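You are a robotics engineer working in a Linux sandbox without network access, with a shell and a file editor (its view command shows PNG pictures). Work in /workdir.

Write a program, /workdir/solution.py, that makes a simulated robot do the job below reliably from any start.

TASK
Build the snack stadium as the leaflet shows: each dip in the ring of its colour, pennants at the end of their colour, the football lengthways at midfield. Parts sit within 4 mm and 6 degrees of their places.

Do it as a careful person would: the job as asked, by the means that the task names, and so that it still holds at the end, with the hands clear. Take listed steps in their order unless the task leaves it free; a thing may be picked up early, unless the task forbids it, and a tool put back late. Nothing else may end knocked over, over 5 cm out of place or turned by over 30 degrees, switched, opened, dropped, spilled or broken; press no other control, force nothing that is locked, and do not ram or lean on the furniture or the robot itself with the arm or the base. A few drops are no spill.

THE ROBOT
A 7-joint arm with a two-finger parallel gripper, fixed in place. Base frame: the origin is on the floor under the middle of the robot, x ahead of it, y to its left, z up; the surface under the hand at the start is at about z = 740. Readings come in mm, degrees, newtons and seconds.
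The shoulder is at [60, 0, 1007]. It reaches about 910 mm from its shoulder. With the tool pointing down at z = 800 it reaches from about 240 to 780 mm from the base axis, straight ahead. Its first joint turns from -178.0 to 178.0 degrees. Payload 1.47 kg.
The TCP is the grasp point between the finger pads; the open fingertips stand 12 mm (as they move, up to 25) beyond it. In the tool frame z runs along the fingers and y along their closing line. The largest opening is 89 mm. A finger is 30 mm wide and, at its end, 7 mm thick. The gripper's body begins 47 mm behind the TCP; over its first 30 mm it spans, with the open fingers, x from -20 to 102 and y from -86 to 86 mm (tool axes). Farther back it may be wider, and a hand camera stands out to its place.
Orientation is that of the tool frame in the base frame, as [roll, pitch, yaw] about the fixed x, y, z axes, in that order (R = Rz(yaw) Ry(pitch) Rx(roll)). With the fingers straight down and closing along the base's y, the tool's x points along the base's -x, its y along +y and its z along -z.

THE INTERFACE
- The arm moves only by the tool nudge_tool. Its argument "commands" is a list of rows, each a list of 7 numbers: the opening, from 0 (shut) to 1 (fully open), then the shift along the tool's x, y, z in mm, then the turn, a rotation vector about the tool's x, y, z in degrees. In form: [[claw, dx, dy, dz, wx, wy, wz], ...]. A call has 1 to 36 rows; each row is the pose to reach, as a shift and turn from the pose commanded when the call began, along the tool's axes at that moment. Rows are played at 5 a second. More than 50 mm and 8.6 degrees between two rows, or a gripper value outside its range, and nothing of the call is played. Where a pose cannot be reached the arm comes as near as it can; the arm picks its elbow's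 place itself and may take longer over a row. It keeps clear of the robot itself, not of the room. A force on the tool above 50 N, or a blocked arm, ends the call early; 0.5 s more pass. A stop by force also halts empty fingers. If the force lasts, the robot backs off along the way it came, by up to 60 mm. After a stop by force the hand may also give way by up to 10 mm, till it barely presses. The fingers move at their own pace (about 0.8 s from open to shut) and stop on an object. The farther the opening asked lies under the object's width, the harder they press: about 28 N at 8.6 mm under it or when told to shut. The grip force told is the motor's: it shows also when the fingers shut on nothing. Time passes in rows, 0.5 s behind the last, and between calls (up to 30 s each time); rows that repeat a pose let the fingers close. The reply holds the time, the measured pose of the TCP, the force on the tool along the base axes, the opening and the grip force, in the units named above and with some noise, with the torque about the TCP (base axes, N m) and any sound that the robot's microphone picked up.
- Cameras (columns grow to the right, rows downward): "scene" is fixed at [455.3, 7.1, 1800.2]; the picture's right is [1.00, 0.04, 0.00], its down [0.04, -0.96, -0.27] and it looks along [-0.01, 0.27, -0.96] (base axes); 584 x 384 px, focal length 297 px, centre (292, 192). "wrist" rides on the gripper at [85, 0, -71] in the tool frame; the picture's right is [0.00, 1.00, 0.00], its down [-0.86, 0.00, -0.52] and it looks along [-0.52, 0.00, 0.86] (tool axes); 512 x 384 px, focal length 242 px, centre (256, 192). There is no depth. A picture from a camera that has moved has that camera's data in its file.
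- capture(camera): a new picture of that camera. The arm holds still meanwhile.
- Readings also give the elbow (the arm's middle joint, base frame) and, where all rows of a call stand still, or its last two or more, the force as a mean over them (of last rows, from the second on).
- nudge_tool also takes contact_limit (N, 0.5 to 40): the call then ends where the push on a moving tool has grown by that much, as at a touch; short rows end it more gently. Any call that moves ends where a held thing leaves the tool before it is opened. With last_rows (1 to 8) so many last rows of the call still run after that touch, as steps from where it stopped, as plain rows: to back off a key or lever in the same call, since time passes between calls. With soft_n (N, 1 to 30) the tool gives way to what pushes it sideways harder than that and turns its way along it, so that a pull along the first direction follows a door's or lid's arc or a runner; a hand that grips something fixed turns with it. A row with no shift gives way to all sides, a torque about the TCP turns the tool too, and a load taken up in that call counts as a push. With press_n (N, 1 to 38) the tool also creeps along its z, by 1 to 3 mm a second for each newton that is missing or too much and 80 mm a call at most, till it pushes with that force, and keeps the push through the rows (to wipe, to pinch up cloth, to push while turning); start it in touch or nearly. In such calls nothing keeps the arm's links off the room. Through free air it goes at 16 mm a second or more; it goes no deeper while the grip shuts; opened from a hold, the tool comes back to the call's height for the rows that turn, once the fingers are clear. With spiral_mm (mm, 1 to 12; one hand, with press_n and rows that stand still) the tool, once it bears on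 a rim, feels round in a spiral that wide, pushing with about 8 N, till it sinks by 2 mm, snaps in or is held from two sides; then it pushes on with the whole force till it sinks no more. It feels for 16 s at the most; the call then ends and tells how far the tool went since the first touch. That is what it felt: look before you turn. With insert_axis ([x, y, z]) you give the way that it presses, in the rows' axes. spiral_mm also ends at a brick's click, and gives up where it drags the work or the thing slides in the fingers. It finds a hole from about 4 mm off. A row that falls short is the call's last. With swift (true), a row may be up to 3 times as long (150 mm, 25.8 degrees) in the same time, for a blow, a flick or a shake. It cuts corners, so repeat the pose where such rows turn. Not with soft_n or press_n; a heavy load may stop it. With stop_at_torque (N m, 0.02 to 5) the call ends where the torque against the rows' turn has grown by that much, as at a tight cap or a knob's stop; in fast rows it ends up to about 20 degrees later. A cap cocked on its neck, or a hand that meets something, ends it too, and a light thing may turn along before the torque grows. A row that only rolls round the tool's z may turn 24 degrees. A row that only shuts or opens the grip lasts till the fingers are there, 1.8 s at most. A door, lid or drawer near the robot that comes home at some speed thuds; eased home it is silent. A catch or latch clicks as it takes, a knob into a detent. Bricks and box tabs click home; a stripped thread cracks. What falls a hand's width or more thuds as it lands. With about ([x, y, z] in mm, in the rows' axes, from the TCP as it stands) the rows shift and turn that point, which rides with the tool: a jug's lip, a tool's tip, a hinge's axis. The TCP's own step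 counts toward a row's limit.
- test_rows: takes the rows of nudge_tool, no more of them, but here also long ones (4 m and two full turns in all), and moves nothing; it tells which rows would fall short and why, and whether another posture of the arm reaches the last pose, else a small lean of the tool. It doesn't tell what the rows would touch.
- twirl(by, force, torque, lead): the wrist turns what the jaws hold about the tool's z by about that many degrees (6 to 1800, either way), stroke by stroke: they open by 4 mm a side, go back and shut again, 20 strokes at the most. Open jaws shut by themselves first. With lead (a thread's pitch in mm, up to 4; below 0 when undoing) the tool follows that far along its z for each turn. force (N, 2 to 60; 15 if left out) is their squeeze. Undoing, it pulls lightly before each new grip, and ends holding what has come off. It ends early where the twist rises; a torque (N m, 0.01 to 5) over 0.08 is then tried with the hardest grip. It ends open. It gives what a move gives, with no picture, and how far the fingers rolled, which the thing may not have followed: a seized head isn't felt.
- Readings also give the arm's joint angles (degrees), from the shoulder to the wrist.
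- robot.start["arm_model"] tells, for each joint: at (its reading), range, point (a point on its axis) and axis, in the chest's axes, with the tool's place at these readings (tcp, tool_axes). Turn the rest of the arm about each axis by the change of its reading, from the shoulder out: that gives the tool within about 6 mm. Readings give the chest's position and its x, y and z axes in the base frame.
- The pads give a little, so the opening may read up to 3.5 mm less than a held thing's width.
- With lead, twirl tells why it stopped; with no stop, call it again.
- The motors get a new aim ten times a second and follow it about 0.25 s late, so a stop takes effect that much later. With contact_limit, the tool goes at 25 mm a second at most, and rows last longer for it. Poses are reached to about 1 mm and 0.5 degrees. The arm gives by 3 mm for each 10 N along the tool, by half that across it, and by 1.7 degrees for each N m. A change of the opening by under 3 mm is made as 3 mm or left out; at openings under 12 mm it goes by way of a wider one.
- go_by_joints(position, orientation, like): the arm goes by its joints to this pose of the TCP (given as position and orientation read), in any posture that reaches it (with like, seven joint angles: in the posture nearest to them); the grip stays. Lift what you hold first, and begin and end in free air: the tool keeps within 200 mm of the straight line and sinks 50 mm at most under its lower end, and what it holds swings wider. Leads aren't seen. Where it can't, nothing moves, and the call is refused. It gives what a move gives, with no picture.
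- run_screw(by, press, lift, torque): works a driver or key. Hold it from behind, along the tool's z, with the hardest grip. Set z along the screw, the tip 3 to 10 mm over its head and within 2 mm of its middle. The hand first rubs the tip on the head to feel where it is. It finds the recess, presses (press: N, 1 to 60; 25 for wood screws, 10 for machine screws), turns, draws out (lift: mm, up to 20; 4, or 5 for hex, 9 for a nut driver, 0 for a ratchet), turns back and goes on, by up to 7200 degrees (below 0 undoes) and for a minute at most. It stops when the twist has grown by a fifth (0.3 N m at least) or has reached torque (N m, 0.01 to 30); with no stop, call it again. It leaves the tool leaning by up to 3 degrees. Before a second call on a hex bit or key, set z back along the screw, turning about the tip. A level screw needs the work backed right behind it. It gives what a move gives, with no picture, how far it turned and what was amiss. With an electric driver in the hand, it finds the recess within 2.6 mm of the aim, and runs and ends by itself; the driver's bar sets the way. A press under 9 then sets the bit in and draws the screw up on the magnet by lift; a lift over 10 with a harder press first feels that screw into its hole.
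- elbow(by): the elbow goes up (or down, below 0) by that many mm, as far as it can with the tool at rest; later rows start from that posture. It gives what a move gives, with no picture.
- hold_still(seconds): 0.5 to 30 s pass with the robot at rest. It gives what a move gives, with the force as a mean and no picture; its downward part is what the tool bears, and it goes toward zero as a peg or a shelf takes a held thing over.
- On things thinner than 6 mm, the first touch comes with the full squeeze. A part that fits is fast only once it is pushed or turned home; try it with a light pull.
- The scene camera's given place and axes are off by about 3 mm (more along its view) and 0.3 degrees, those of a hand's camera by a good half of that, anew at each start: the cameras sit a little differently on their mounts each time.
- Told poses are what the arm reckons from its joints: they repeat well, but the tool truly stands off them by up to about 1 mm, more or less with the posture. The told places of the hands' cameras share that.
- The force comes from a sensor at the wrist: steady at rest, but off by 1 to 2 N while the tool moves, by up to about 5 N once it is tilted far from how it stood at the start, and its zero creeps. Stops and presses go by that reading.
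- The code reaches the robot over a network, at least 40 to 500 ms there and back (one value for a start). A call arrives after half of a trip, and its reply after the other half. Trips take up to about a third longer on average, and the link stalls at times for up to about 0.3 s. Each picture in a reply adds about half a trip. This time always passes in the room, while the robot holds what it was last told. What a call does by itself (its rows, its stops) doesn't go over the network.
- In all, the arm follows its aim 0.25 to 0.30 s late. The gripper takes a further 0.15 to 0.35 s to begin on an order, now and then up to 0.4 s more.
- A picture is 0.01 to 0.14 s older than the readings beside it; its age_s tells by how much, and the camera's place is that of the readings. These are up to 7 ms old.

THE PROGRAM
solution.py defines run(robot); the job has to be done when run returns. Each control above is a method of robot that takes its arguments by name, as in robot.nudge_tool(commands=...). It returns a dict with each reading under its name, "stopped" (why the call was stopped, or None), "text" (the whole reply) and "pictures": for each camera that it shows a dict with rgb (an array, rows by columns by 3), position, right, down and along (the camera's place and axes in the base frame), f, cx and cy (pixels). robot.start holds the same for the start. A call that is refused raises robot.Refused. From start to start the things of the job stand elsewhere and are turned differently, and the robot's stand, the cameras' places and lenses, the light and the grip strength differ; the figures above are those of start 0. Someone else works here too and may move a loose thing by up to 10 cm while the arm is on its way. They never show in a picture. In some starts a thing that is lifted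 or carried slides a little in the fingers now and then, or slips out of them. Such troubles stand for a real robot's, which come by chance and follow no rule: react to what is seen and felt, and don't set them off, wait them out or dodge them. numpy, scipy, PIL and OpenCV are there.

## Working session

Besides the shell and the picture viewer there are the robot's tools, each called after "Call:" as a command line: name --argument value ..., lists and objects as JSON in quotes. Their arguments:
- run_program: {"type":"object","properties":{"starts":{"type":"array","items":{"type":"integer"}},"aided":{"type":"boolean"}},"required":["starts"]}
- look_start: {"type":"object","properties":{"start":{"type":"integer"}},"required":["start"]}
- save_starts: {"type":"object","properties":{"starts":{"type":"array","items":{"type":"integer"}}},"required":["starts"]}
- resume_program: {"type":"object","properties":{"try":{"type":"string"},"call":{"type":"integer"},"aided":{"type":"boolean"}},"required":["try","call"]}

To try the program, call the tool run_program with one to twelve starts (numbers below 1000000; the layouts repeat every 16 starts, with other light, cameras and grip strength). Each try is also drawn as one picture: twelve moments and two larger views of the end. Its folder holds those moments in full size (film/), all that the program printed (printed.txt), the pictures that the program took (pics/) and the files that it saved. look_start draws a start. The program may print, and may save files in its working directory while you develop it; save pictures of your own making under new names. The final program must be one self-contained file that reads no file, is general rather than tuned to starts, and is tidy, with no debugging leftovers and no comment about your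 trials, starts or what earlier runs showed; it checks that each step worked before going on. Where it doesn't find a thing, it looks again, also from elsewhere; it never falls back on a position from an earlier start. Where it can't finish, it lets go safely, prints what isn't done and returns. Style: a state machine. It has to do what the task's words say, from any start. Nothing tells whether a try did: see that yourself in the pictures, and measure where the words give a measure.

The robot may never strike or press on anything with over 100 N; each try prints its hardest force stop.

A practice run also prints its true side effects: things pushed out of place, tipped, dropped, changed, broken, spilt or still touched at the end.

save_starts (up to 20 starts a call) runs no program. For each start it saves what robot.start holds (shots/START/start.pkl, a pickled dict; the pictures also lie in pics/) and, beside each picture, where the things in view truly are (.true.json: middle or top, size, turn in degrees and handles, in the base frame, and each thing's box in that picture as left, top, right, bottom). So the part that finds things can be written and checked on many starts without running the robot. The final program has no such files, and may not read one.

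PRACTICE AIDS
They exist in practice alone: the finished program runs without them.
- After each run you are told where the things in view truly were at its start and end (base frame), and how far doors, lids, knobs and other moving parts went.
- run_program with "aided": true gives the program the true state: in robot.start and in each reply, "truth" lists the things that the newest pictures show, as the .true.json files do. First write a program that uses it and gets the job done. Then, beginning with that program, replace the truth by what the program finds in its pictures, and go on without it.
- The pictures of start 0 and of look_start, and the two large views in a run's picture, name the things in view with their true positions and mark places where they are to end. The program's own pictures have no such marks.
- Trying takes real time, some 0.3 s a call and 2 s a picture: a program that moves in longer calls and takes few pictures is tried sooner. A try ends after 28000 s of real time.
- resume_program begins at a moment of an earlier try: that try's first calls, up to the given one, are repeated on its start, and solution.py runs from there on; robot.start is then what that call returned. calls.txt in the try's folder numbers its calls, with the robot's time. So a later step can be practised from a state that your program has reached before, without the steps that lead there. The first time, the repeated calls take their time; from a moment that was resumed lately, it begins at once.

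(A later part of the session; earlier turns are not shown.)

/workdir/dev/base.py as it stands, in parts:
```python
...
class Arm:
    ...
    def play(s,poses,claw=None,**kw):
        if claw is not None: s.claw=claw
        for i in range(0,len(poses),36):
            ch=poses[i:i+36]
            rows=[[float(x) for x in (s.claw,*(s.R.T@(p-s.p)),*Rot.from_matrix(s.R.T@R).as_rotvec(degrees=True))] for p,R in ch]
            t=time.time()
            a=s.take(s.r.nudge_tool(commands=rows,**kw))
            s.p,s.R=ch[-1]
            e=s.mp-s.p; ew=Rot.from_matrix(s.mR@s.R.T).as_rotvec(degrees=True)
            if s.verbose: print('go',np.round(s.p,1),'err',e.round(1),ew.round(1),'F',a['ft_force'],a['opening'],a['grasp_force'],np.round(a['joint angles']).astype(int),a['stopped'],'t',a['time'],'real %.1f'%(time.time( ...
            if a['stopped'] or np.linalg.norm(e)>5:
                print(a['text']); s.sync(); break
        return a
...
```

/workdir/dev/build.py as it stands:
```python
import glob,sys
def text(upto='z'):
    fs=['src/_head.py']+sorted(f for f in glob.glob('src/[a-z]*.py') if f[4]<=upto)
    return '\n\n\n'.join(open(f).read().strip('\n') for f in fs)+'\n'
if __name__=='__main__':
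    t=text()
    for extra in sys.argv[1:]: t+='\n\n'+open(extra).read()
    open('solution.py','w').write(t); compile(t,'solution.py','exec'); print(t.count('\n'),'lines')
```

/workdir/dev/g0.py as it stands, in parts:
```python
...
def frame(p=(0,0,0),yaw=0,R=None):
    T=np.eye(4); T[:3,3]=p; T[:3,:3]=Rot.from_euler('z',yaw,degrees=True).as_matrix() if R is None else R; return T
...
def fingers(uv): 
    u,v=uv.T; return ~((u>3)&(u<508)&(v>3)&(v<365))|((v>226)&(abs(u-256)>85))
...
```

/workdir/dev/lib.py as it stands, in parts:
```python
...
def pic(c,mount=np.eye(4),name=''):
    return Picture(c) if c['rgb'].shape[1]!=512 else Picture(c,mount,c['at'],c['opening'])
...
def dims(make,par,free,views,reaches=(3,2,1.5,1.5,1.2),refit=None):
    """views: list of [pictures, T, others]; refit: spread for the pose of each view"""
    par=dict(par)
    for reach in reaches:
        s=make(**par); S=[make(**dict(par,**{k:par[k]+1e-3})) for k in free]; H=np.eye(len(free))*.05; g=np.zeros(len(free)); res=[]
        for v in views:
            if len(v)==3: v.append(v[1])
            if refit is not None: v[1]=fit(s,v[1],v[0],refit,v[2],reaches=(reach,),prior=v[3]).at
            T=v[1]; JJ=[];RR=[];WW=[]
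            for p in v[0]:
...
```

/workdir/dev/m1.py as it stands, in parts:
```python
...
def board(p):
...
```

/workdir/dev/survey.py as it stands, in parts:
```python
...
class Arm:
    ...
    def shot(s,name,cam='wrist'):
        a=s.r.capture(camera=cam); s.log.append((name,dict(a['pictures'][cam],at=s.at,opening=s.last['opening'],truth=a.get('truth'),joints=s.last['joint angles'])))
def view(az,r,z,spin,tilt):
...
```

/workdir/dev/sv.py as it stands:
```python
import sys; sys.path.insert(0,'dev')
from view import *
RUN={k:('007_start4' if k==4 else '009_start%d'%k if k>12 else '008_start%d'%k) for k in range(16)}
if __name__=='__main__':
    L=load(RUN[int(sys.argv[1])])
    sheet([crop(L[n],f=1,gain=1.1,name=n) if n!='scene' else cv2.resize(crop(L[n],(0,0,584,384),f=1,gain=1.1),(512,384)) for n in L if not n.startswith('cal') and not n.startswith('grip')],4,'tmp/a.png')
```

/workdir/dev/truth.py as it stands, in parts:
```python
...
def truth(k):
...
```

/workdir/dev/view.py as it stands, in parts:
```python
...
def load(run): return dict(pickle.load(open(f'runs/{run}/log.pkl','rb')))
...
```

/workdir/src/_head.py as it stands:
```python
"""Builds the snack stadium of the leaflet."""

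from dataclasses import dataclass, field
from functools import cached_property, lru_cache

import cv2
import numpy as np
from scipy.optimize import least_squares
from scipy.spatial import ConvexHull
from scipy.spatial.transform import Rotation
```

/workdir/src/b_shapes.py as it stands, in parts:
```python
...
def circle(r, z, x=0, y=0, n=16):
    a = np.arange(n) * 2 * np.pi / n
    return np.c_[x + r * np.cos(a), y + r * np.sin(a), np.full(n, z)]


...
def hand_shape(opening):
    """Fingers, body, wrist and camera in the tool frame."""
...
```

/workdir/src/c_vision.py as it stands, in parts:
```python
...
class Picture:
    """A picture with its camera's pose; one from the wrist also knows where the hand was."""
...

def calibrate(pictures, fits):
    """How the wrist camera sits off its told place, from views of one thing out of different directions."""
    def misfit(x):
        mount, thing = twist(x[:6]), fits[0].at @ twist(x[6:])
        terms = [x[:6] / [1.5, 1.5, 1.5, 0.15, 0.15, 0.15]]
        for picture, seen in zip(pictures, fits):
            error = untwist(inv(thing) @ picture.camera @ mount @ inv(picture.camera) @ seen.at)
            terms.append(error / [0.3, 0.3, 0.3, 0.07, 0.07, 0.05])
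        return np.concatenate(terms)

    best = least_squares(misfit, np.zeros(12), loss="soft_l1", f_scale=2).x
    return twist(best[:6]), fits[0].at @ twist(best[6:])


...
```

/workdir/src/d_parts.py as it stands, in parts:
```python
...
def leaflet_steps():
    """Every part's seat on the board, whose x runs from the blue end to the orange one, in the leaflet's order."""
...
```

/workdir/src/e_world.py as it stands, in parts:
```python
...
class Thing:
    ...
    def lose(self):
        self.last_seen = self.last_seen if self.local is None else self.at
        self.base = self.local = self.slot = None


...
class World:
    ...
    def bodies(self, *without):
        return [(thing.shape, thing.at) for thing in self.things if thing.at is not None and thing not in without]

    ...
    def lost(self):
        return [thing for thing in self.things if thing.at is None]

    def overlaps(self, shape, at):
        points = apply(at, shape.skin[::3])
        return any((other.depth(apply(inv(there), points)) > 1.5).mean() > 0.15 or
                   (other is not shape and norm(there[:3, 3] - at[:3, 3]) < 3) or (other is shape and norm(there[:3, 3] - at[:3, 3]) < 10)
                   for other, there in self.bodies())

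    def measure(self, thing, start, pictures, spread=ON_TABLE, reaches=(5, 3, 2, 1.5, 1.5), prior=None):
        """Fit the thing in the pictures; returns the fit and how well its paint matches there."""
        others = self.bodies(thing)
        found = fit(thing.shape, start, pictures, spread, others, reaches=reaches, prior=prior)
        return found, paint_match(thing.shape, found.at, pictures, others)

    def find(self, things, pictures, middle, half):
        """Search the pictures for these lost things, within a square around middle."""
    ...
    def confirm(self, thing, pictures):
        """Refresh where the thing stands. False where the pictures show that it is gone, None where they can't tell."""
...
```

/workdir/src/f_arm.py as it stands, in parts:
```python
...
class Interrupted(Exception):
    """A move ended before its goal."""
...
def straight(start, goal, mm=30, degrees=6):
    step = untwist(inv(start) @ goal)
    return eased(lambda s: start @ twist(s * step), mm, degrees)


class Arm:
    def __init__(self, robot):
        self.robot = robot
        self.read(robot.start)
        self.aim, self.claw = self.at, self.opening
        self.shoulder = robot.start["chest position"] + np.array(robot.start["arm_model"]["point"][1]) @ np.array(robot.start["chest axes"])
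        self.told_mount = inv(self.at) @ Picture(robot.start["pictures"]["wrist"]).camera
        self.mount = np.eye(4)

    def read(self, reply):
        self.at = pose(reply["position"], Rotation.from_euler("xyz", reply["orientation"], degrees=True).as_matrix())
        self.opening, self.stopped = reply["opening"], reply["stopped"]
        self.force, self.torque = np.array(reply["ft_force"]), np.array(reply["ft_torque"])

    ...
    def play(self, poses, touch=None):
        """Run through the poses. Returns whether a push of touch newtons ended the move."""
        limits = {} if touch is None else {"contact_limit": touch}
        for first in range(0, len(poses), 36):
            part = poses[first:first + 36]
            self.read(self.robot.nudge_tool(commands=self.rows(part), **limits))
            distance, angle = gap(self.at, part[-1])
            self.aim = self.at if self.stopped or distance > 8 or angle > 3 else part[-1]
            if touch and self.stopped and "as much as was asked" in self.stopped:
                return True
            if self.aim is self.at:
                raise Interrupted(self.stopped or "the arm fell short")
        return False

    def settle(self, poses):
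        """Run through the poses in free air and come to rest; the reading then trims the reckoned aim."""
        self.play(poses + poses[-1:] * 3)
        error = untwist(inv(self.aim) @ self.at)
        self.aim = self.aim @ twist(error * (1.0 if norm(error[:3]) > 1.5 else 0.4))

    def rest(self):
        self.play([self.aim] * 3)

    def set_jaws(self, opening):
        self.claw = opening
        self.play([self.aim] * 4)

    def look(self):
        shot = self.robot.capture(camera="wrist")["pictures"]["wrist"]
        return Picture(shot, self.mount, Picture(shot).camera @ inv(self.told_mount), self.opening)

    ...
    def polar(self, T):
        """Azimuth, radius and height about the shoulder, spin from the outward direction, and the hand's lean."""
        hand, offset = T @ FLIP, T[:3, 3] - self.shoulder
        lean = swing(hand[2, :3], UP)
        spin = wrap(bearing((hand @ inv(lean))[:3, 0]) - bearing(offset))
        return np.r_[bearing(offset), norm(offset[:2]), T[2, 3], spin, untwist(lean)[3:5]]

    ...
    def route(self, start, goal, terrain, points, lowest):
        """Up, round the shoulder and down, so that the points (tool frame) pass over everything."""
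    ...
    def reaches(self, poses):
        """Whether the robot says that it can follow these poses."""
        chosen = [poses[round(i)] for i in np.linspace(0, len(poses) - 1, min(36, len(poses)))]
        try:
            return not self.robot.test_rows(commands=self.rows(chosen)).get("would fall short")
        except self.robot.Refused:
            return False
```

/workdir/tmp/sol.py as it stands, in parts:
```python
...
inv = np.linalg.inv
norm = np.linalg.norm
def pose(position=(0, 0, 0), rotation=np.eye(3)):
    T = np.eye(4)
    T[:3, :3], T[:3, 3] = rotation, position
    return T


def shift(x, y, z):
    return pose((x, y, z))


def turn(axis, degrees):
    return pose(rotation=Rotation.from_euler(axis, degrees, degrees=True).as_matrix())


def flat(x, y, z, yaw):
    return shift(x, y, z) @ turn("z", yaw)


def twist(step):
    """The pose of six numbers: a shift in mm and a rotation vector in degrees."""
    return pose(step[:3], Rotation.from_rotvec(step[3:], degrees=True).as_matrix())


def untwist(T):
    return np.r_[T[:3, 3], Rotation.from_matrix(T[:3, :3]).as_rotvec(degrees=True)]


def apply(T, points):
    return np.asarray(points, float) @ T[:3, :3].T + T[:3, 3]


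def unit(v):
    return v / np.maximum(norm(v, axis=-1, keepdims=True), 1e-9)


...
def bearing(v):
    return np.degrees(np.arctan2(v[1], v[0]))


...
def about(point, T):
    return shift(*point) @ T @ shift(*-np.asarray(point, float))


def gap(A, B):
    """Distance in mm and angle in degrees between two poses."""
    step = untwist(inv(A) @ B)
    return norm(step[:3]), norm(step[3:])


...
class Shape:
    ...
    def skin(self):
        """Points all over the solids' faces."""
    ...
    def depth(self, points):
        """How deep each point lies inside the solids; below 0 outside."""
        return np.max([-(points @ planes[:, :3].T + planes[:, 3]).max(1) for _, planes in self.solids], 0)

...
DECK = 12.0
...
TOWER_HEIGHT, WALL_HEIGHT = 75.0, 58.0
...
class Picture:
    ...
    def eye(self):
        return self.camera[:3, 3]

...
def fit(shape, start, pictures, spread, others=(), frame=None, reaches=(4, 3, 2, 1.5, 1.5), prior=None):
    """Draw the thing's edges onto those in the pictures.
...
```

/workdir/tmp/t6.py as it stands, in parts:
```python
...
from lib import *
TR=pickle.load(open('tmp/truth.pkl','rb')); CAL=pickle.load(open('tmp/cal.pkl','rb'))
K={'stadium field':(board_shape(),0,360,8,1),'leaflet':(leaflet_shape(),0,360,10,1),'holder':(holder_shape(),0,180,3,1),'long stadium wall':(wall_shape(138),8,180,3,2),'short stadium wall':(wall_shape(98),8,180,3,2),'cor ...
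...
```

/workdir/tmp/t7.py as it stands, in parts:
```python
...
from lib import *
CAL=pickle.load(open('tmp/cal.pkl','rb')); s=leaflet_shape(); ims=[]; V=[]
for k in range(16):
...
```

```bash
cd /workdir; cat > src/g_plan.py <<'E'
# ---------------------------------------------------------------- choosing a grip

@dataclass
class Stance:
    """How the hand stands to a thing: which of the thing's like sides it faces, its lean, and its opening."""
    cost: float
    turned: np.ndarray
    lean: np.ndarray
    opening: float


@dataclass
class Plan:
    cost: float
    thing: Thing
    slot: Slot
    grip: Grip
    pick: Stance
    place: Stance


def crowding(terrain, tool, grip, opening):
    """The cost of having the hand here, both open and shut; infinite where it would touch something."""
    rise = np.max([terrain.rise(apply(tool, hand_shape(round(w)).skin)) for w in (opening, grip.width)], 0)
    return np.inf if rise[0] > 0 else 4.0 * (rise[1] > 0) + 1.0 * (rise[2] > 0)


def stances(arm, terrain, at, kind, grip, leans=(0,)):
    """The two best ways to have this grip on a thing of this kind at this pose."""
    options = []
    for turned in kind.turns:
        for angle in leans:
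            lean = about(PADS, turn("x", angle))
            tool = at @ turned @ grip.tool @ lean
            slack = min(arm.slack(tool), arm.slack(shift(0, 0, 130) @ tool))
            if slack < 8:
                continue
            _, radius, _, spin, *_ = arm.polar(tool)
            if abs(spin) < 170:
                cost = 0.6 * abs(angle) + 0.08 * max(0, 35 - slack) + 0.004 * abs(spin)
                cost += 0.08 * max(0, abs(spin) - np.interp(radius, [200, 320], [40, 125]))
                openings = [min(grip.width + room + 0.6 * abs(angle), FULL_OPENING) for room in (20, 14, 9)]
                options.append(min((Stance(cost + 0.8 * i + crowding(terrain, tool, grip, opening), turned, lean, opening)
                                    for i, opening in enumerate(openings)), key=lambda stance: stance.cost))
            break
    return sorted((stance for stance in options if stance.cost < np.inf), key=lambda stance: stance.cost)[:2]


def plans(arm, world, things, slots):
    """Ways to take one of the things to one of the slots, the best first."""
    found = []
    for thing in things:
        terrain = world.terrain(thing)
        for grip in thing.kind.grips:
            picks = stances(arm, terrain, thing.at, thing.kind, grip, (0, 4, -4, 8, -8, 12, -12, 16, -16))
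            for slot in slots if picks else ():
                if slot.kind is thing.kind:
                    places = stances(arm, terrain, world.board.at @ slot.seat, thing.kind, grip)
                    found += [Plan(grip.cost + pick.cost + place.cost + 3 * slot.attempts, thing, slot, grip, pick, place)
                              for pick in picks for place in places]
    return sorted(found, key=lambda plan: plan.cost)
E
cat > src/h_job.py <<'E'
# ---------------------------------------------------------------- the job

OVER_ALL = 128.0
MOST_ATTEMPTS = 6


class State(Enum):
    SURVEY = auto()
    CALIBRATE = auto()
    CHOOSE = auto()
    SEARCH = auto()
    APPROACH = auto()
    GRASP = auto()
    CARRY = auto()
    ALIGN = auto()
    INSERT = auto()
    RELEASE = auto()
    VERIFY = auto()
    RECOVER = auto()
    PUT_BACK = auto()
    INSPECT = auto()
    FINISH = auto()
    END = auto()


def raised(T, mm):
    return shift(0, 0, mm) @ T


class Job:
    def __init__(self, robot):
        self.arm = Arm(robot)
        self.slots = leaflet_steps()
        scene = Picture(robot.start["pictures"]["scene"])
        middle = scene.eye + scene.camera[:3, 2] * (NOMINAL_TABLE - scene.eye[2]) / scene.camera[2, 2]
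        self.world = World(self.slots, middle)
        self.plan = self.held = self.source = None
        self.surveys = self.searches = self.inspections = self.mishaps = self.tries = 0
        self.calibrated = False

    def work(self):
        state = State.SURVEY
        while state is not State.END:
            try:
                state = getattr(self, state.name.lower())()
            except (Interrupted, self.arm.robot.Refused) as reason:
                print("Interrupted in {}: {}".format(state.name, reason))
                self.mishaps += 1
                state = State.RECOVER if self.mishaps < 25 else State.END
        self.report()

    # ---- helpers

    def open_slots(self):
        return [slot for slot in self.slots if not any(thing.slot is slot for thing in self.world.things)]

    def bulk(self):
        """Points on the hand and on what it holds, in the tool frame."""
        points = hand_shape(round(max(self.arm.claw, self.arm.opening))).skin
        return points if self.held is None else np.r_[points, apply(self.held, self.plan.thing.shape.skin)]

    def terrain(self):
        return self.world.terrain(*([] if self.held is None else [self.plan.thing]))

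    def above(self, T, terrain):
        """The pose, raised till hand and load are over everything."""
        points = apply(T, self.bulk())
        return raised(T, max(0, terrain.rise(points)[-1] + 8, self.world.table + OVER_ALL - points[:, 2].min()))

    def travel(self, goal, over=OVER_ALL):
        terrain = self.terrain()
        self.arm.settle(self.arm.route(self.arm.aim, self.above(goal, terrain), terrain, self.bulk(), self.world.table + over))

    def lower(self, goal, touch=5):
        """Go straight to the goal where nothing should be in the way."""
        if self.arm.play(straight(self.arm.aim, goal, 12), touch):
            raise Interrupted("something is in the way")
        self.arm.settle([goal])

    def view(self, point, spin, tilt, distance):
        """A tool pose from which the wrist camera sees the point clear of the fingers."""
        heading = bearing(point - self.arm.shoulder) + spin
        tool = flat(*point, heading) @ FLIP @ turn("y", tilt)
        return tool @ shift(*-self.arm.told_mount[:3, 3] - distance * unit(np.array([-0.4, 0, 0.92])))

    def look_around(self, point, spins, distance):
        pictures = []
        tilt = np.interp(norm((point - self.arm.shoulder)[:2]), [250, 500, 800], [0, 25, 38])
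        for spin in sorted(spins, reverse=bool(self.arm.polar(self.arm.aim)[3] > 0)):
            self.travel(self.view(point, spin, tilt, distance))
            pictures.append(self.arm.look())
        return pictures

    def watch(self, picture, point):
        """Check the board and the loose things around the point; what is gone becomes lost."""
        for thing in self.world.things:
            wanted = thing.at is not None and thing.base is None and thing.kind is not LEAFLET
            if wanted and not (self.held is not None and thing is self.plan.thing):
                near = norm(apply(thing.at, thing.shape.corners)[:, :2] - point[:2], axis=1).min() < 170
                if near and self.world.confirm(thing, [picture]) is False:
                    thing.lose()

    def pick_pose(self):
        plan = self.plan
        return plan.thing.at @ plan.pick.turned @ plan.grip.tool @ plan.pick.lean

    def built_in(self, kind, point):
        """The part of this kind that sits nearest to the point."""
        placed = [thing for thing in self.world.things if thing.kind is kind and thing.slot]
        return min(placed, key=lambda thing: norm(thing.at[:2, 3] - point[:2]))

    def bearers(self):
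        """The parts that are to take the held one."""
        kind, seat = self.plan.slot.kind, self.world.board.at @ self.plan.slot.seat
        if kind in WALLS:
            return [self.built_in(TOWER, apply(seat, (x, 0, 0))) for x in (-130, 130)]
        if kind is SCOREBOARD:
            return [self.built_in(LONG_WALL, seat[:3, 3])]
        return [self.built_in(TOWER, seat[:3, 3])] if kind in PENNANTS.values() else []

    def target(self):
        """Where the held part is to end, going by where its bearers really stand."""
        kind, seat = self.plan.slot.kind, self.world.board.at @ self.plan.slot.seat
        bearers = [inv(seat) @ thing.at for thing in self.bearers()]
        if kind in WALLS:
            a, b = (min(apply(T, circle(11, TOWER_HEIGHT, n=4)), key=lambda p: abs(p[0])) for T in bearers)
            seat = seat @ flat(*(a + b)[:2] / 2, 0, bearing(b - a))
        elif kind is SCOREBOARD:
            seat = seat @ shift(0, apply(bearers[0], (0, 0, WALL_HEIGHT))[1], 0)
        elif bearers:
            seat = seat @ shift(*apply(bearers[0], (0, 0, TOWER_HEIGHT))[:2], 0)
        return seat @ self.plan.place.turned

    def place_pose(self, height=0.0):
        return raised(self.target(), height) @ inv(self.held)

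    def misplacement(self, thing, slot):
        """How far (mm, degrees) the thing is from its seat."""
        seat = self.world.board.at @ slot.seat
        if thing.kind.period == 0:
            return gap(seat @ turn("z", bearing((inv(seat) @ thing.at)[:3, 0])), thing.at)
        return min((gap(seat @ turned, thing.at) for turned in thing.kind.turns), key=lambda errors: errors[1])

    def check_grip(self):
        if abs(self.arm.opening - self.plan.grip.width) > 3:
            raise Interrupted("the {} is not in the hand".format(self.plan.thing.kind.name))

    def measure_held(self, picture):
        """Update where the part sits in the hand."""
        kind = self.plan.thing.kind
        spread = (1.5, 0.2, 1.0, kind.wobble[0], 1.0, kind.wobble[1])
        found = fit(kind.shape, picture.tool @ self.held, [picture], spread, frame=picture.tool, reaches=(6, 4, 3, 2, 1.5, 1.5))
        if found.support > 0.3:
            self.held = inv(picture.tool) @ found.at
        self.plan.thing.put(picture.tool @ self.held)

    # ---- states

    def survey(self):
        """Look the whole table over, from other places each time, for whatever is lost."""
        arm, world = self.arm, self.world
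        self.surveys += 1
        offset = (0, 9, -9)[self.surveys % 3 - 1]
        side = np.sign(arm.polar(arm.aim)[0] - bearing(world.middle - arm.shoulder))
        stations = [(450, 33, 415, a) for a in (40, 13, -13, -40)] + [(640, 33, 415, a) for a in (-46, -23)]
        stations += [(805, 62, 525, -12), (640, 33, 415, 0), (805, 62, 525, 12), (640, 33, 415, 23), (640, 33, 415, 46)]
        arm.set_jaws(FULL_OPENING)
        pictures = []
        for radius, tilt, distance, azimuth in stations:
            spot = flat(*arm.shoulder[:2], world.table, bearing(world.middle - arm.shoulder) + side * azimuth + offset)
            self.travel(self.view(apply(spot, (radius, 0, 0)), 0, tilt, distance), over=275)
            pictures.append(arm.look())
        for thing in world.things:
            if thing.at is not None and thing.base is None and world.confirm(thing, pictures) is False:
                thing.lose()
        world.find(world.lost(), pictures, world.middle, 600)
        if world.lost() and self.surveys < 2 or world.board.at is None and self.surveys < 4:
            return State.SURVEY
        if world.board.at is None:
            return State.FINISH
        return State.CHOOSE if self.calibrated else State.CALIBRATE

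    def calibrate(self):
        """Learn the wrist camera's true mount and the table's height from views of the board."""
        arm, world = self.arm, self.world
        pictures, fits = [], []
        for spin, tilt, distance in ((-130, 0, 255), (-45, 22, 225), (45, 0, 255), (130, 22, 225), (0, 10, 225)):
            self.travel(self.view(apply(world.board.at, (0, 0, DECK)), spin, tilt, distance))
            pictures.append(arm.look())
            fits.append(world.measure(world.board, world.board.at, pictures[-1:], (5, 5, 5, 1, 1, 2))[0])
            if fits[-1].support < 0.5:
                world.board.lose()
                return State.SEARCH
        arm.mount, board = calibrate(pictures, fits)
        for thing in world.things:
            if thing.at is not None:
                thing.put(raised(thing.at, board[2, 3] - world.table))
        world.table, self.calibrated = board[2, 3], True
        world.board.put(board)
        return State.CHOOSE

    def search(self):
        """Look for each lost thing around where it was, and then everywhere."""
        world = self.world
        self.searches += 1
        for thing in world.lost():
            if thing.at is None and thing.last_seen is not None:
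                point = np.r_[thing.last_seen[:2, 3], world.table]
                self.arm.set_jaws(FULL_OPENING)
                pictures = self.look_around(point, (-50, 0, 50), 330)
                world.find(world.lost(), pictures, point, 150 + norm(thing.shape.corners, axis=1).max())
        if any(thing.last_seen is not None for thing in world.lost()):
            for thing in world.lost():
                thing.last_seen = None
            return State.SURVEY
        return State.CHOOSE if self.calibrated else State.CALIBRATE

    def choose(self):
        """Take the next open seat of the leaflet's first unfinished step, and a part and grip for it."""
        arm, world = self.arm, self.world
        if any(thing.last_seen is not None for thing in world.lost()):
            return State.SEARCH if self.searches < 20 else State.FINISH
        waiting = self.open_slots()
        if not waiting:
            return State.INSPECT
        slots = [slot for slot in waiting if slot.step == waiting[0].step and slot.attempts < MOST_ATTEMPTS]
        things = [thing for thing in world.things
                  if thing.at is not None and thing.slot is None and any(slot.kind is thing.kind for slot in slots)]
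        for self.plan in plans(arm, world, things, slots)[:25]:
            terrain, hand = world.terrain(self.plan.thing), hand_shape(round(self.plan.pick.opening)).skin
            pick, place = self.pick_pose(), self.target() @ self.plan.grip.tool
            lowest = world.table + OVER_ALL
            if arm.reaches(arm.route(arm.aim, pick, terrain, hand, lowest) + arm.route(pick, place, terrain, hand, lowest)):
                return State.APPROACH
        return State.FINISH

    def approach(self):
        """Come down around the part in stages, and look at each whether all is still as it was."""
        arm, world, plan = self.arm, self.world, self.plan
        arm.claw = plan.pick.opening
        self.travel(self.pick_pose())
        top = apply(plan.thing.at, plan.thing.shape.corners)[:, 2].max()
        low = top + 15 - apply(self.pick_pose(), self.bulk())[:, 2].min()
        for height in (low, 0, None):
            picture = arm.look()
            self.watch(picture, plan.thing.at[:3, 3])
            if any(thing.last_seen is not None for thing in world.lost()):
                return State.CHOOSE
            if height is not None:
                if crowding(world.terrain(plan.thing), self.pick_pose(), plan.grip, plan.pick.opening) == np.inf:
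                    plan.slot.attempts += 0.5
                    return State.CHOOSE
                self.lower(raised(self.pick_pose(), height))
        return State.GRASP

    def grasp(self):
        arm, plan = self.arm, self.plan
        plan.slot.attempts += 1
        self.source = plan.thing.at @ plan.pick.turned
        self.held = inv(plan.grip.tool)
        offset = apply(inv(arm.at), apply(self.source, plan.grip.tool[:3, 3]))
        self.held = shift(offset[0], 0, offset[2]) @ self.held
        arm.set_jaws(max(0, plan.grip.width - plan.thing.kind.squeeze))
        self.check_grip()
        if arm.play(straight(arm.aim, raised(arm.aim, 30), 10), touch=15):
            raise Interrupted("the {} is caught".format(plan.thing.kind.name))
        self.check_grip()
        self.tries = 0
        return State.CARRY

    def carry(self):
        self.travel(self.place_pose())
        self.check_grip()
        return State.ALIGN

    def align(self):
        """Measure part and seat in one picture, first from high up and then from just over the seat."""
        arm, world, kind = self.arm, self.world, self.plan.thing.kind
        for height in (kind.entry + 12, None):
            picture = arm.look()
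            self.measure_held(picture)
            if world.confirm(world.board, [picture]) is False:
                return State.PUT_BACK
            for thing in self.bearers():
                world.confirm(thing, [picture])
            if height is not None:
                self.lower(self.place_pose(height))
                self.check_grip()
        return State.INSERT

    def wiggle(self, start, goal, sway, rows, touch):
        """Go from start to goal while sway(phase) moves the tool to and fro. Returns whether a push ended it."""
        step = untwist(inv(start) @ goal)
        return self.arm.play([sway(np.pi * k / 3) @ start @ twist(step * k / rows) for k in range(1, rows)] + [goal], touch)

    def start_wall(self):
        """Feed the end under the camera into its slot first, then tip the other end down into its own."""
        arm, kind = self.arm, self.plan.thing.kind
        half, hand = kind.shape.corners[:, 0].max(), inv(self.held)
        pitch = np.degrees(9 / (2 * half))

        def wall(height, along=0.0, tip=0.0):
            return self.target() @ shift(along, 0, kind.entry + height) @ about((half, 0, 0), turn("y", tip)) @ hand

        def sideways(phase):
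            return shift(*1.0 * np.sin(phase) * self.target()[:3, 1])

        def yawing(phase):
            return about(apply(self.target(), (half, 0, 0)), turn("z", np.degrees(1.4 * np.sin(phase) / (2 * half))))

        arm.settle(straight(arm.aim, wall(3, -0.7, pitch), 5))
        if self.wiggle(wall(2, -0.7, pitch), wall(-5, -0.7, pitch), sideways, 18, 8):
            return False
        return not self.wiggle(wall(-5, 0.4, pitch), wall(-5, 0.4), yawing, 30, 8)

    def insert(self):
        """Lower the part till it is home; where it catches, ease it round under a light push."""
        arm, kind = self.arm, self.plan.thing.kind
        self.tries += 1
        if kind in WALLS:
            started = self.start_wall()
        else:
            arm.settle(straight(arm.aim, self.place_pose(kind.entry + 3), 5))
            started = True
        for radius in (0.8, 1.3, 1.8, None) if started else ():
            arm.play(straight(arm.aim, self.place_pose(-2), 6), kind.press)
            arm.rest()
            self.check_grip()
            left = arm.at[2, 3] - self.place_pose()[2, 3]
            if left < 1.8:
                return State.RELEASE
            if radius:
                self.wiggle(self.place_pose(left - 0.5), self.place_pose(left - 2.5),
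                            lambda phase: shift(radius * np.cos(phase), radius * np.sin(phase), 0), 13, 12)
        arm.settle(straight(arm.aim, self.place_pose(kind.entry + 15), 8))
        return State.ALIGN if self.tries < 3 else State.PUT_BACK

    def let_go(self, opening):
        """Open the hand and draw it up clear of the part."""
        arm, thing = self.arm, self.plan.thing
        thing.put(arm.at @ self.held)
        self.held = None
        arm.set_jaws(opening)
        top = apply(thing.at, thing.shape.corners)[:, 2].max()
        arm.settle(straight(arm.aim, raised(arm.aim, top + 30 - apply(arm.aim, self.bulk())[:, 2].min()), 15))

    def release(self):
        self.let_go(self.plan.place.opening)
        return State.VERIFY

    def verify(self):
        world, thing, slot = self.world, self.plan.thing, self.plan.slot
        picture = self.arm.look()
        world.confirm(world.board, [picture])
        found, _ = world.measure(thing, self.target(), [picture], (2, 2, 0.5, 0.3, 0.3, 3))
        if found.support < 0.35:
            thing.lose()
            return State.CHOOSE
        thing.put(found.at, world.board)
        distance, angle = self.misplacement(thing, slot)
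        if distance < 2.8 and angle < 4:
            thing.slot = slot
        return State.CHOOSE

    def put_back(self):
        """Return the held part to where it was taken from."""
        arm = self.arm
        self.travel(self.source @ inv(self.held))
        self.measure_held(arm.look())
        arm.play(straight(arm.aim, raised(self.source, -2) @ inv(self.held), 8), 4)
        self.let_go(self.plan.pick.opening)
        return State.CHOOSE

    def recover(self):
        """Back away upward, and carry on with the part if it is still in the hand."""
        arm = self.arm
        arm.rest()
        if self.held is not None and abs(arm.opening - self.plan.grip.width) > 3:
            self.plan.thing.put(arm.at @ self.held)
            self.plan.thing.lose()
            self.held = None
            arm.set_jaws(self.plan.pick.opening)
        arm.settle(straight(arm.aim, self.above(arm.aim, self.terrain()), 15))
        if self.held is None:
            return State.CHOOSE
        self.tries += 1
        return State.CARRY if self.tries < 3 else State.PUT_BACK

    def inspect(self):
        """Look the finished stadium over from all sides; a part that is out of place is done again."""
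        world = self.world
        self.inspections += 1
        self.arm.set_jaws(FULL_OPENING)
        pictures = self.look_around(apply(world.board.at, (0, 0, DECK)), (-110, -35, 35, 110), 330)
        world.confirm(world.board, pictures)
        for thing in world.things:
            if thing.slot:
                found, _ = world.measure(thing, thing.at, pictures, (2, 2, 2, 1, 1, 3))
                thing.put(found.at, world.board)
                distance, angle = self.misplacement(thing, thing.slot)
                if found.count > 40 and found.support < 0.25:
                    thing.lose()
                elif distance > 3.5 or angle > 5:
                    thing.slot = None
        return State.CHOOSE if self.open_slots() and self.inspections < 3 else State.FINISH

    def finish(self):
        self.arm.settle(straight(self.arm.aim, self.above(self.arm.aim, self.terrain())))
        return State.END

    def report(self):
        for slot in self.open_slots():
            print("Not done:", slot)
        if not self.open_slots():
            print("The snack stadium is built.")


def run(robot):
    Job(robot).work()
E
sed -i 's/from functools import/from enum import Enum, auto\nfrom functools import/' src/_head.py
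cat > dev/harness.py <<'E'
# ---- development harness
import pickle as _pk, time as _tm, traceback as _tb
np.set_printoptions(precision=2, suppress=True, linewidth=200)
_LOG=[]; _ST={'state':'','job':None,'t':0}; _out=open('debug.txt','w')
def _p(*a): print('%6.1f'%_ST['t'],*a,file=_out,flush=True)
class _R:
    def __init__(s,r): s.r=r; s.start=r.start; s.Refused=r.Refused; s.n=0
    def __getattr__(s,name):
        def call(**kw):
            a=getattr(s.r,name)(**kw); s.n+=1; _ST['t']=a.get('time',_ST['t']); j=_ST['job']
            if name=='capture':
                c=a['pictures'][kw['camera']]
                _LOG.append(dict(kind='pic',n=s.n,t=_ST['t'],state=_ST['state'],shot=dict(c,rgb=cv2.imencode('.png',c['rgb'])[1]),truth=a.get('truth'),opening=j.arm.opening,mount=j.arm.mount,told=j.arm.told_mount,held=j.held,table=j.world.table,
                    cur=j.world.things.index(j.plan.thing) if j.plan else None,things=[(t.kind.name,t.at,t.slot is not None) for t in j.world.things]))
                _p('   pic',len(_LOG)-1,'call',s.n)
            elif name=='test_rows':
                if a.get('would fall short'): _p('   test:',a['text'][:200])
            elif name=='nudge_tool':
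                extra=[l for l in a['text'].split('\n') if l.split(':')[0] not in('time','position','orientation','ft_force','ft_torque','opening','grasp_force','joint angles','elbow','chest position','chest axes')]
                if _ST['state'] in('insert','grasp','release','put_back') or extra:
                    e=''
                    if j.held is not None and _ST['state']=='insert':
                        T=pose(a['position'],Rotation.from_euler('xyz',a['orientation'],degrees=True).as_matrix()); e=untwist(inv(j.target())@T@j.held)
                        e=str(e)+' F%s M%s'%(j.target()[:3,:3].T@a['ft_force'],j.target()[:3,:3].T@a['ft_torque'])
                    else: e='z%.1f F%s M%s'%(a['position'][2],a['ft_force'],a['ft_torque'])
                    _p('   c%d'%s.n,len(kw['commands']),e,'w%.1f g%.0f'%(a['opening'],a['grasp_force']),' | '.join(extra).replace('the force on the tool changed by as much as was asked; the commanded pose now lies on the row\'s line, as far along as the tool got','TOUCH')[:250])
            return a
        return call
def _wrap(name):
    f=getattr(Job,name)
    def g(self):
        _ST['state']=name; _ST['job']=self; t0=_tm.process_time(); _p(name.upper(),'call',self.arm.robot.n); r=f(self); pl=self.plan
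        if name=='choose' and r is State.APPROACH:
            _p('  ',pl.slot,'cost %.1f grip %.1f pick %.1f place %.1f open %d/%d'%(pl.cost,pl.grip.cost,pl.pick.cost,pl.place.cost,pl.pick.opening,pl.place.opening),'at',pl.grip.tool[:3,3],'pick',self.arm.polar(self.pick_pose()).round(),'place',self.arm.polar(self.target()@pl.grip.tool).round(),'cpu %.1f'%(_tm.process_time()-t0))
        if name in('survey','search'): _p('   lost',[t.kind.name for t in self.world.lost()],'cpu %.1f'%(_tm.process_time()-t0))
        if name=='calibrate': _p('   mount',untwist(self.arm.mount),'table',self.world.table)
        if name=='verify' and pl.thing.at is not None: _p('   placed',pl.thing.kind.name,untwist(inv(self.world.board.at@pl.slot.seat@pl.place.turned)@pl.thing.at),'OK' if pl.thing.slot else 'BAD')
        if name=='inspect':
            for t in self.world.things:
                if t.slot: _p('   final',t.kind.name,np.round(self.misplacement(t,t.slot),1))
        return r
    setattr(Job,name,g)
for _s in State:
    if _s is not State.END: _wrap(_s.name.lower())
_measure=World.measure
def _m(self,thing,start,*a,**k):
    f,p=_measure(self,thing,start,*a,**k); j=_ST['job']
    if _ST['state'] not in('survey',) and (f.count>=25 and f.support<.45 or _ST['state'] in('verify','align','inspect','search') or j.plan and thing is j.plan.thing): _p('     fit',thing.kind.name,'s%.2f p%.2f n%d'%(f.support,p,f.count),untwist(inv(start)@f.at))
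    return f,p
World.measure=_m
_mh=Job.measure_held
def _h(self,picture):
    r=_mh(self,picture); f=fit(self.plan.thing.shape,picture.tool@self.held,[picture],[1e-3]*6,reaches=(1.5,)); _p('     held s%.2f n%d'%(f.support,f.count),untwist(self.held@self.plan.grip.tool)); return r
Job.measure_held=_h
_print=print
def print(*a,**k):
    if 'file' not in k: _p('!!',*a)
    _print(*a,**k)
def run(robot):
    try: Job(_R(robot)).work()
    except Exception: print(_tb.format_exc())
    finally: _pk.dump(_LOG,open('log.pkl','wb'))
E
python dev/build.py dev/harness.py
cat > tmp/t8.py <<'E'
import sys; sys.path.insert(0,'dev')
from lib import *
CAL=pickle.load(open('tmp/cal.pkl','rb')); TR=pickle.load(open('tmp/truth.pkl','rb'))
class R: pass
for k in map(int,sys.argv[1:]):
    r=R(); r.start=pickle.load(open(f'shots/{k}/start.pkl','rb')); J=Job(r); W=J.world
    L=load(RUN[k]); P=[pic(c,CAL[k][0]) for n,c in L.items() if n[:3] in('far','sce') or n in('near1','near3')]
    t0=time.time(); W.find(W.lost(),P,W.middle,600); print('start',k,'%.1fs'%(time.time()-t0),'lost',[t.kind.name for t in W.lost()],'missed',[t['name'] for t in TR[k] if min(norm(x.at[:2,3]-t['centre'][:2]) for x in W.things if x.at is not None)>3 and 'penn' not in t['name']])
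    pickle.dump([t.at for t in W.things],open(f'tmp/world{k}.pkl','wb'))
    H=W.things[2].at
    print('  pennants',[untwist(inv(H)@t.at)[[0,1,5]].round().tolist() for t in W.things if 'pennant' in t.kind.name and t.at is not None][1:],'leaflet',untwist(inv(W.board.at)@W.things[1].at)[[0,1,5]].round() if W.things[1].at is not None else None)
E
(python tmp/t8.py 0 1 2 3 4 5 6 7 > tmp/o1.txt 2>&1 &  python tmp/t8.py 8 9 10 11 12 13 14 15 > tmp/o2.txt 2>&1; wait; cat tmp/o1.txt tmp/o2.txt)
```

```text
1462 lines
start 0 36.2s lost ['blue pennant', 'orange pennant', 'blue pennant'] missed ['short stadium wall']
  pennants [[-461.0, 113.0, 53.0]] leaflet [-57. 325.   3.]
start 1 35.1s lost ['blue pennant', 'orange pennant', 'orange pennant', 'blue pennant'] missed []
  pennants [] leaflet [ 48. 235.  -3.]
start 2 35.9s lost ['blue pennant', 'orange pennant', 'orange pennant', 'blue pennant'] missed []
  pennants [] leaflet [ 20. 261.   2.]
start 3 34.6s lost ['blue pennant', 'orange pennant', 'orange pennant', 'blue pennant'] missed ['short stadium wall', 'queso dip']
  pennants [] leaflet [-14. 248.   9.]
start 4 36.9s lost ['blue pennant', 'orange pennant', 'orange pennant', 'blue pennant'] missed []
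  pennants [] leaflet [ 52. 268.  -6.]
start 5 36.1s lost ['blue pennant', 'orange pennant', 'orange pennant', 'blue pennant'] missed ['short stadium wall', 'short stadium wall']
  pennants [] leaflet [  4. 285.   1.]
start 6 34.1s lost ['blue pennant', 'blue pennant'] missed []
  pennants [[-392.0, 59.0, 112.0], [-410.0, 204.0, 32.0]] leaflet [ -6. 272.  -5.]
start 7 33.8s lost ['blue pennant', 'orange pennant', 'orange pennant', 'blue pennant'] missed []
  pennants [] leaflet [-240.    6.   80.]
start 8 38.8s lost ['blue pennant', 'orange pennant', 'blue pennant'] missed ['long stadium wall', 'queso dip', 'goal post']
  pennants [[-305.0, 332.0, 15.0]] leaflet [-13. 243.  -3.]
start 9 35.8s lost ['blue pennant', 'orange pennant', 'orange pennant', 'blue pennant'] missed ['short stadium wall', 'guacamole dip']
  pennants [] leaflet [ 57. 285.  -5.]
start 10 36.5s lost ['blue pennant', 'orange pennant', 'orange pennant', 'blue pennant'] missed ['corner tower', 'short stadium wall']
  pennants [] leaflet [-45. 289.   2.]
start 11 34.1s lost ['blue pennant', 'orange pennant', 'blue pennant'] missed []
  pennants [[-403.0, 54.0, -131.0]] leaflet [-24. 286.  -3.]
start 12 37.9s lost ['blue pennant', 'orange pennant', 'orange pennant', 'blue pennant'] missed ['short stadium wall']
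  pennants [] leaflet [ 71. 273.   1.]
start 13 36.9s lost ['leaflet', 'blue pennant', 'orange pennant', 'orange pennant', 'blue pennant'] missed ['short stadium wall', 'scoreboard']
  pennants [] leaflet None
start 14 34.5s lost ['blue pennant', 'orange pennant', 'orange pennant', 'blue pennant'] missed []
  pennants [] leaflet [-42. 251.   4.]
start 15 33.0s lost ['blue pennant', 'orange pennant', 'orange pennant', 'blue pennant'] missed []
  pennants [] leaflet [ 12. 284.  -3.]
```

```bash
cd /workdir; wc -l src/*.py | tail -12; python - <<'E'
s=open('src/e_world.py').read()
a=s.index('        points = apply(at, shape.skin[::3])'); b=s.index('    def measure')
s=s[:a]+'''        points = apply(at, shape.skin[::3])
        return any((other.depth(apply(inv(there), points)) > -2).mean() > 0.35 for other, there in self.bodies())

'''+s[b:]
open('src/e_world.py','w').write(s)
E
sed -i "s/in('far','sce') or n in('near1','near3')/in('far',) or n in('near1','near3')/; s/W.find(W.lost()/W.find([t for t in W.lost() if t.kind is not LEAFLET]/" tmp/t8.py
cat > tmp/t9.py <<'E'
import sys; sys.path.insert(0,'dev')
from lib import *
import sol, cProfile, pstats
m=World.measure
def mm(self,thing,start,*a,**k):
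    f,p=m(self,thing,start,*a,**k); print('   ',thing.kind.name,'s%.2f p%.2f n%d'%(f.support,p,f.count),untwist(f.at)[[0,1,2,5]],untwist(inv(start)@f.at)[[0,1,5]]) if 'penn' in thing.kind.name or 'short' in thing.kind.name else 0; return f,p
World.measure=mm
cProfile.run(open('tmp/t8.py').read(),'tmp/prof'); pstats.Stats('tmp/prof').sort_stats('tottime').print_stats(8)
E
python tmp/t9.py 5 | cut -c1-150
```

```text
   11 src/_head.py
   64 src/a_geometry.py
  268 src/b_shapes.py
  236 src/c_vision.py
   84 src/d_parts.py
  124 src/e_world.py
  115 src/f_arm.py
   61 src/g_plan.py
  419 src/h_job.py
 1382 total
    pennant holder s0.79 p0.60 n660 [648.46 246.85 739.82  99.86] [ 0.15  0.18 -0.14]
    short wall s0.87 p0.95 n695 [ 61.8  720.33 746.67  43.17] [-1.64  0.98  0.31]
    short wall s0.89 p0.83 n667 [ 89.24 690.76 747.53  43.13] [-1.03  0.99  0.27]
    short wall s0.24 p0.43 n581 [195.   308.31 747.92 134.36] [ 1.56 -0.7  -2.78]
    blue pennant s0.78 p0.63 n573 [637.88 308.92 745.65   9.99] [-0.11 -1.82 -0.01]
    blue pennant s0.77 p0.61 n518 [652.35 226.05 745.58   9.7 ] [ 0.55 -0.79 -0.3 ]
    blue pennant s0.61 p0.36 n571 [645.12 267.57 745.89  98.96] [ 0.58 -1.58 -1.04]
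    blue pennant s0.58 p0.35 n472 [659.61 184.56 745.75 109.13] [-0.14  0.12 -0.87]
    blue pennant s0.20 p0.43 n585 [216.96 435.89 746.01  40.25] [0.2  1.34 0.25]
    blue pennant s0.20 p0.23 n325 [ 310.76  209.02  746.08 -134.84] [0.44 1.98 0.16]
    blue pennant s0.33 p0.27 n475 [562.24 593.18 746.   135.65] [-0.08 -0.72  0.65]
    blue pennant s0.45 p0.19 n210 [ 812.54 -180.04  745.98   -4.34] [-1.23  1.13  0.66]
    orange pennant s0.85 p0.63 n553 [645.08 267.56 745.36   9.7 ] [ 1.19 -1.4  -0.3 ]
    orange pennant s0.75 p0.57 n495 [659.56 184.56 745.29  10.23] [-0.14 -0.15  0.23]
    orange pennant s0.40 p0.70 n212 [ 811.71 -179.38  745.97  -99.24] [-1.86 -0.29  0.76]
    orange pennant s0.36 p0.53 n185 [ 795.73 -210.62  746.04  -13.38] [ 2.27 -0.97 -3.38]
    orange pennant s0.26 p0.44 n223 [ 808.08 -161.2   746.02  -43.9 ] [ 1.65 -1.08  1.1 ]
    orange pennant s0.25 p0.61 n165 [ 808.39 -227.08  746.03   90.73] [-1.81 -0.72  0.73]
start 5 33.1s lost ['leaflet'] missed []
  pennants [[-21.0, -0.0, -90.0], [-63.0, -0.0, -90.0], [21.0, -0.0, -90.0], [63.0, -0.0, -90.0]] leaflet None
Tue Dec 29 23:45:42 2026    tmp/prof

         16341327 function calls (16338417 primitive calls) in 33.147 seconds

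   Ordered by: internal time
   List reduced from 326 to 8 due to restriction <8>

   ncalls  tottime  percall  cumtime  percall filename:lineno(function)
     1757    8.726    0.005    8.726    0.005 {filter2D}
   674131    7.641    0.000    7.641    0.000 {method 'reduce' of 'numpy.ufunc' objects}
    23478    3.985    0.000   11.043    0.000 /workdir/tmp/sol.py:410(hidden)
      755    1.247    0.002    9.108    0.012 /workdir/tmp/sol.py:533(level)
      240    1.080    0.005    1.080    0.005 {warpPerspective}
```

```bash
cd /workdir; (python tmp/t8.py 0 1 2 3 4 5 6 7 > tmp/o1.txt 2>&1 &  python tmp/t8.py 8 9 10 11 12 13 14 15 > tmp/o2.txt 2>&1; wait; cat tmp/o1.txt tmp/o2.txt); python dev/build.py dev/harness.py
```

```text
start 0 28.7s lost ['leaflet'] missed ['short stadium wall']
  pennants [[-21.0, -0.0, -90.0], [-63.0, -0.0, -89.0], [21.0, -0.0, -89.0], [63.0, -0.0, -89.0]] leaflet None
start 1 30.4s lost ['leaflet'] missed []
  pennants [[-21.0, -0.0, -90.0], [-63.0, 0.0, 93.0], [21.0, -0.0, -90.0], [63.0, -0.0, -90.0]] leaflet None
start 2 30.2s lost ['leaflet'] missed []
  pennants [[-21.0, -0.0, -90.0], [-63.0, -0.0, -90.0], [21.0, -0.0, -90.0], [63.0, -0.0, -89.0]] leaflet None
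start 3 32.2s lost ['leaflet'] missed []
  pennants [[-21.0, 0.0, -90.0], [-63.0, 0.0, -89.0], [21.0, 0.0, -89.0], [63.0, 0.0, -90.0]] leaflet None
start 4 32.6s lost ['leaflet'] missed []
  pennants [[-21.0, -0.0, -90.0], [-63.0, -0.0, -90.0], [21.0, -0.0, -89.0], [63.0, -0.0, -90.0]] leaflet None
start 5 31.0s lost ['leaflet'] missed []
  pennants [[-21.0, -0.0, -90.0], [-63.0, -0.0, -90.0], [21.0, -0.0, -90.0], [63.0, -0.0, -90.0]] leaflet None
start 6 32.3s lost ['leaflet'] missed []
  pennants [[-21.0, -0.0, -90.0], [-63.0, -0.0, -90.0], [21.0, -0.0, -90.0], [63.0, -0.0, -90.0]] leaflet None
start 7 32.5s lost ['leaflet'] missed []
  pennants [[-21.0, 0.0, -90.0], [-63.0, -0.0, -89.0], [21.0, -0.0, -90.0], [63.0, -0.0, -90.0]] leaflet None
start 8 28.6s lost ['leaflet'] missed ['goal post']
  pennants [[63.0, -1.0, -93.0], [21.0, -0.0, -92.0], [-63.0, -0.0, -91.0], [-21.0, -0.0, -92.0]] leaflet None
start 9 30.0s lost ['leaflet'] missed ['guacamole dip']
  pennants [[63.0, 0.0, -89.0], [-63.0, -0.0, -89.0], [21.0, -0.0, -89.0], [-21.0, -1.0, -90.0]] leaflet None
start 10 30.5s lost ['leaflet'] missed []
  pennants [[-22.0, 0.0, -90.0], [-64.0, 0.0, -89.0], [20.0, 0.0, -90.0], [62.0, -0.0, -90.0]] leaflet None
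start 11 32.4s lost ['leaflet'] missed []
  pennants [[63.0, 0.0, -90.0], [21.0, 0.0, -91.0], [-63.0, 0.0, -91.0], [-21.0, 0.0, -90.0]] leaflet None
start 12 33.7s lost ['leaflet', 'blue pennant', 'orange pennant', 'blue pennant'] missed []
  pennants [[22.0, -0.0, -91.0]] leaflet None
start 13 32.1s lost ['leaflet', 'blue pennant', 'blue pennant'] missed []
  pennants [[-63.0, -0.0, -90.0], [21.0, -0.0, -89.0]] leaflet None
start 14 32.4s lost ['leaflet'] missed []
  pennants [[-21.0, -0.0, -90.0], [21.0, 0.0, -91.0], [-63.0, -0.0, -90.0], [63.0, -0.0, -90.0]] leaflet None
start 15 33.1s lost ['leaflet'] missed []
  pennants [[63.0, -0.0, -90.0], [21.0, 0.0, -90.0], [-63.0, -0.0, -90.0], [-21.0, -0.0, -90.0]] leaflet None
1460 lines
```

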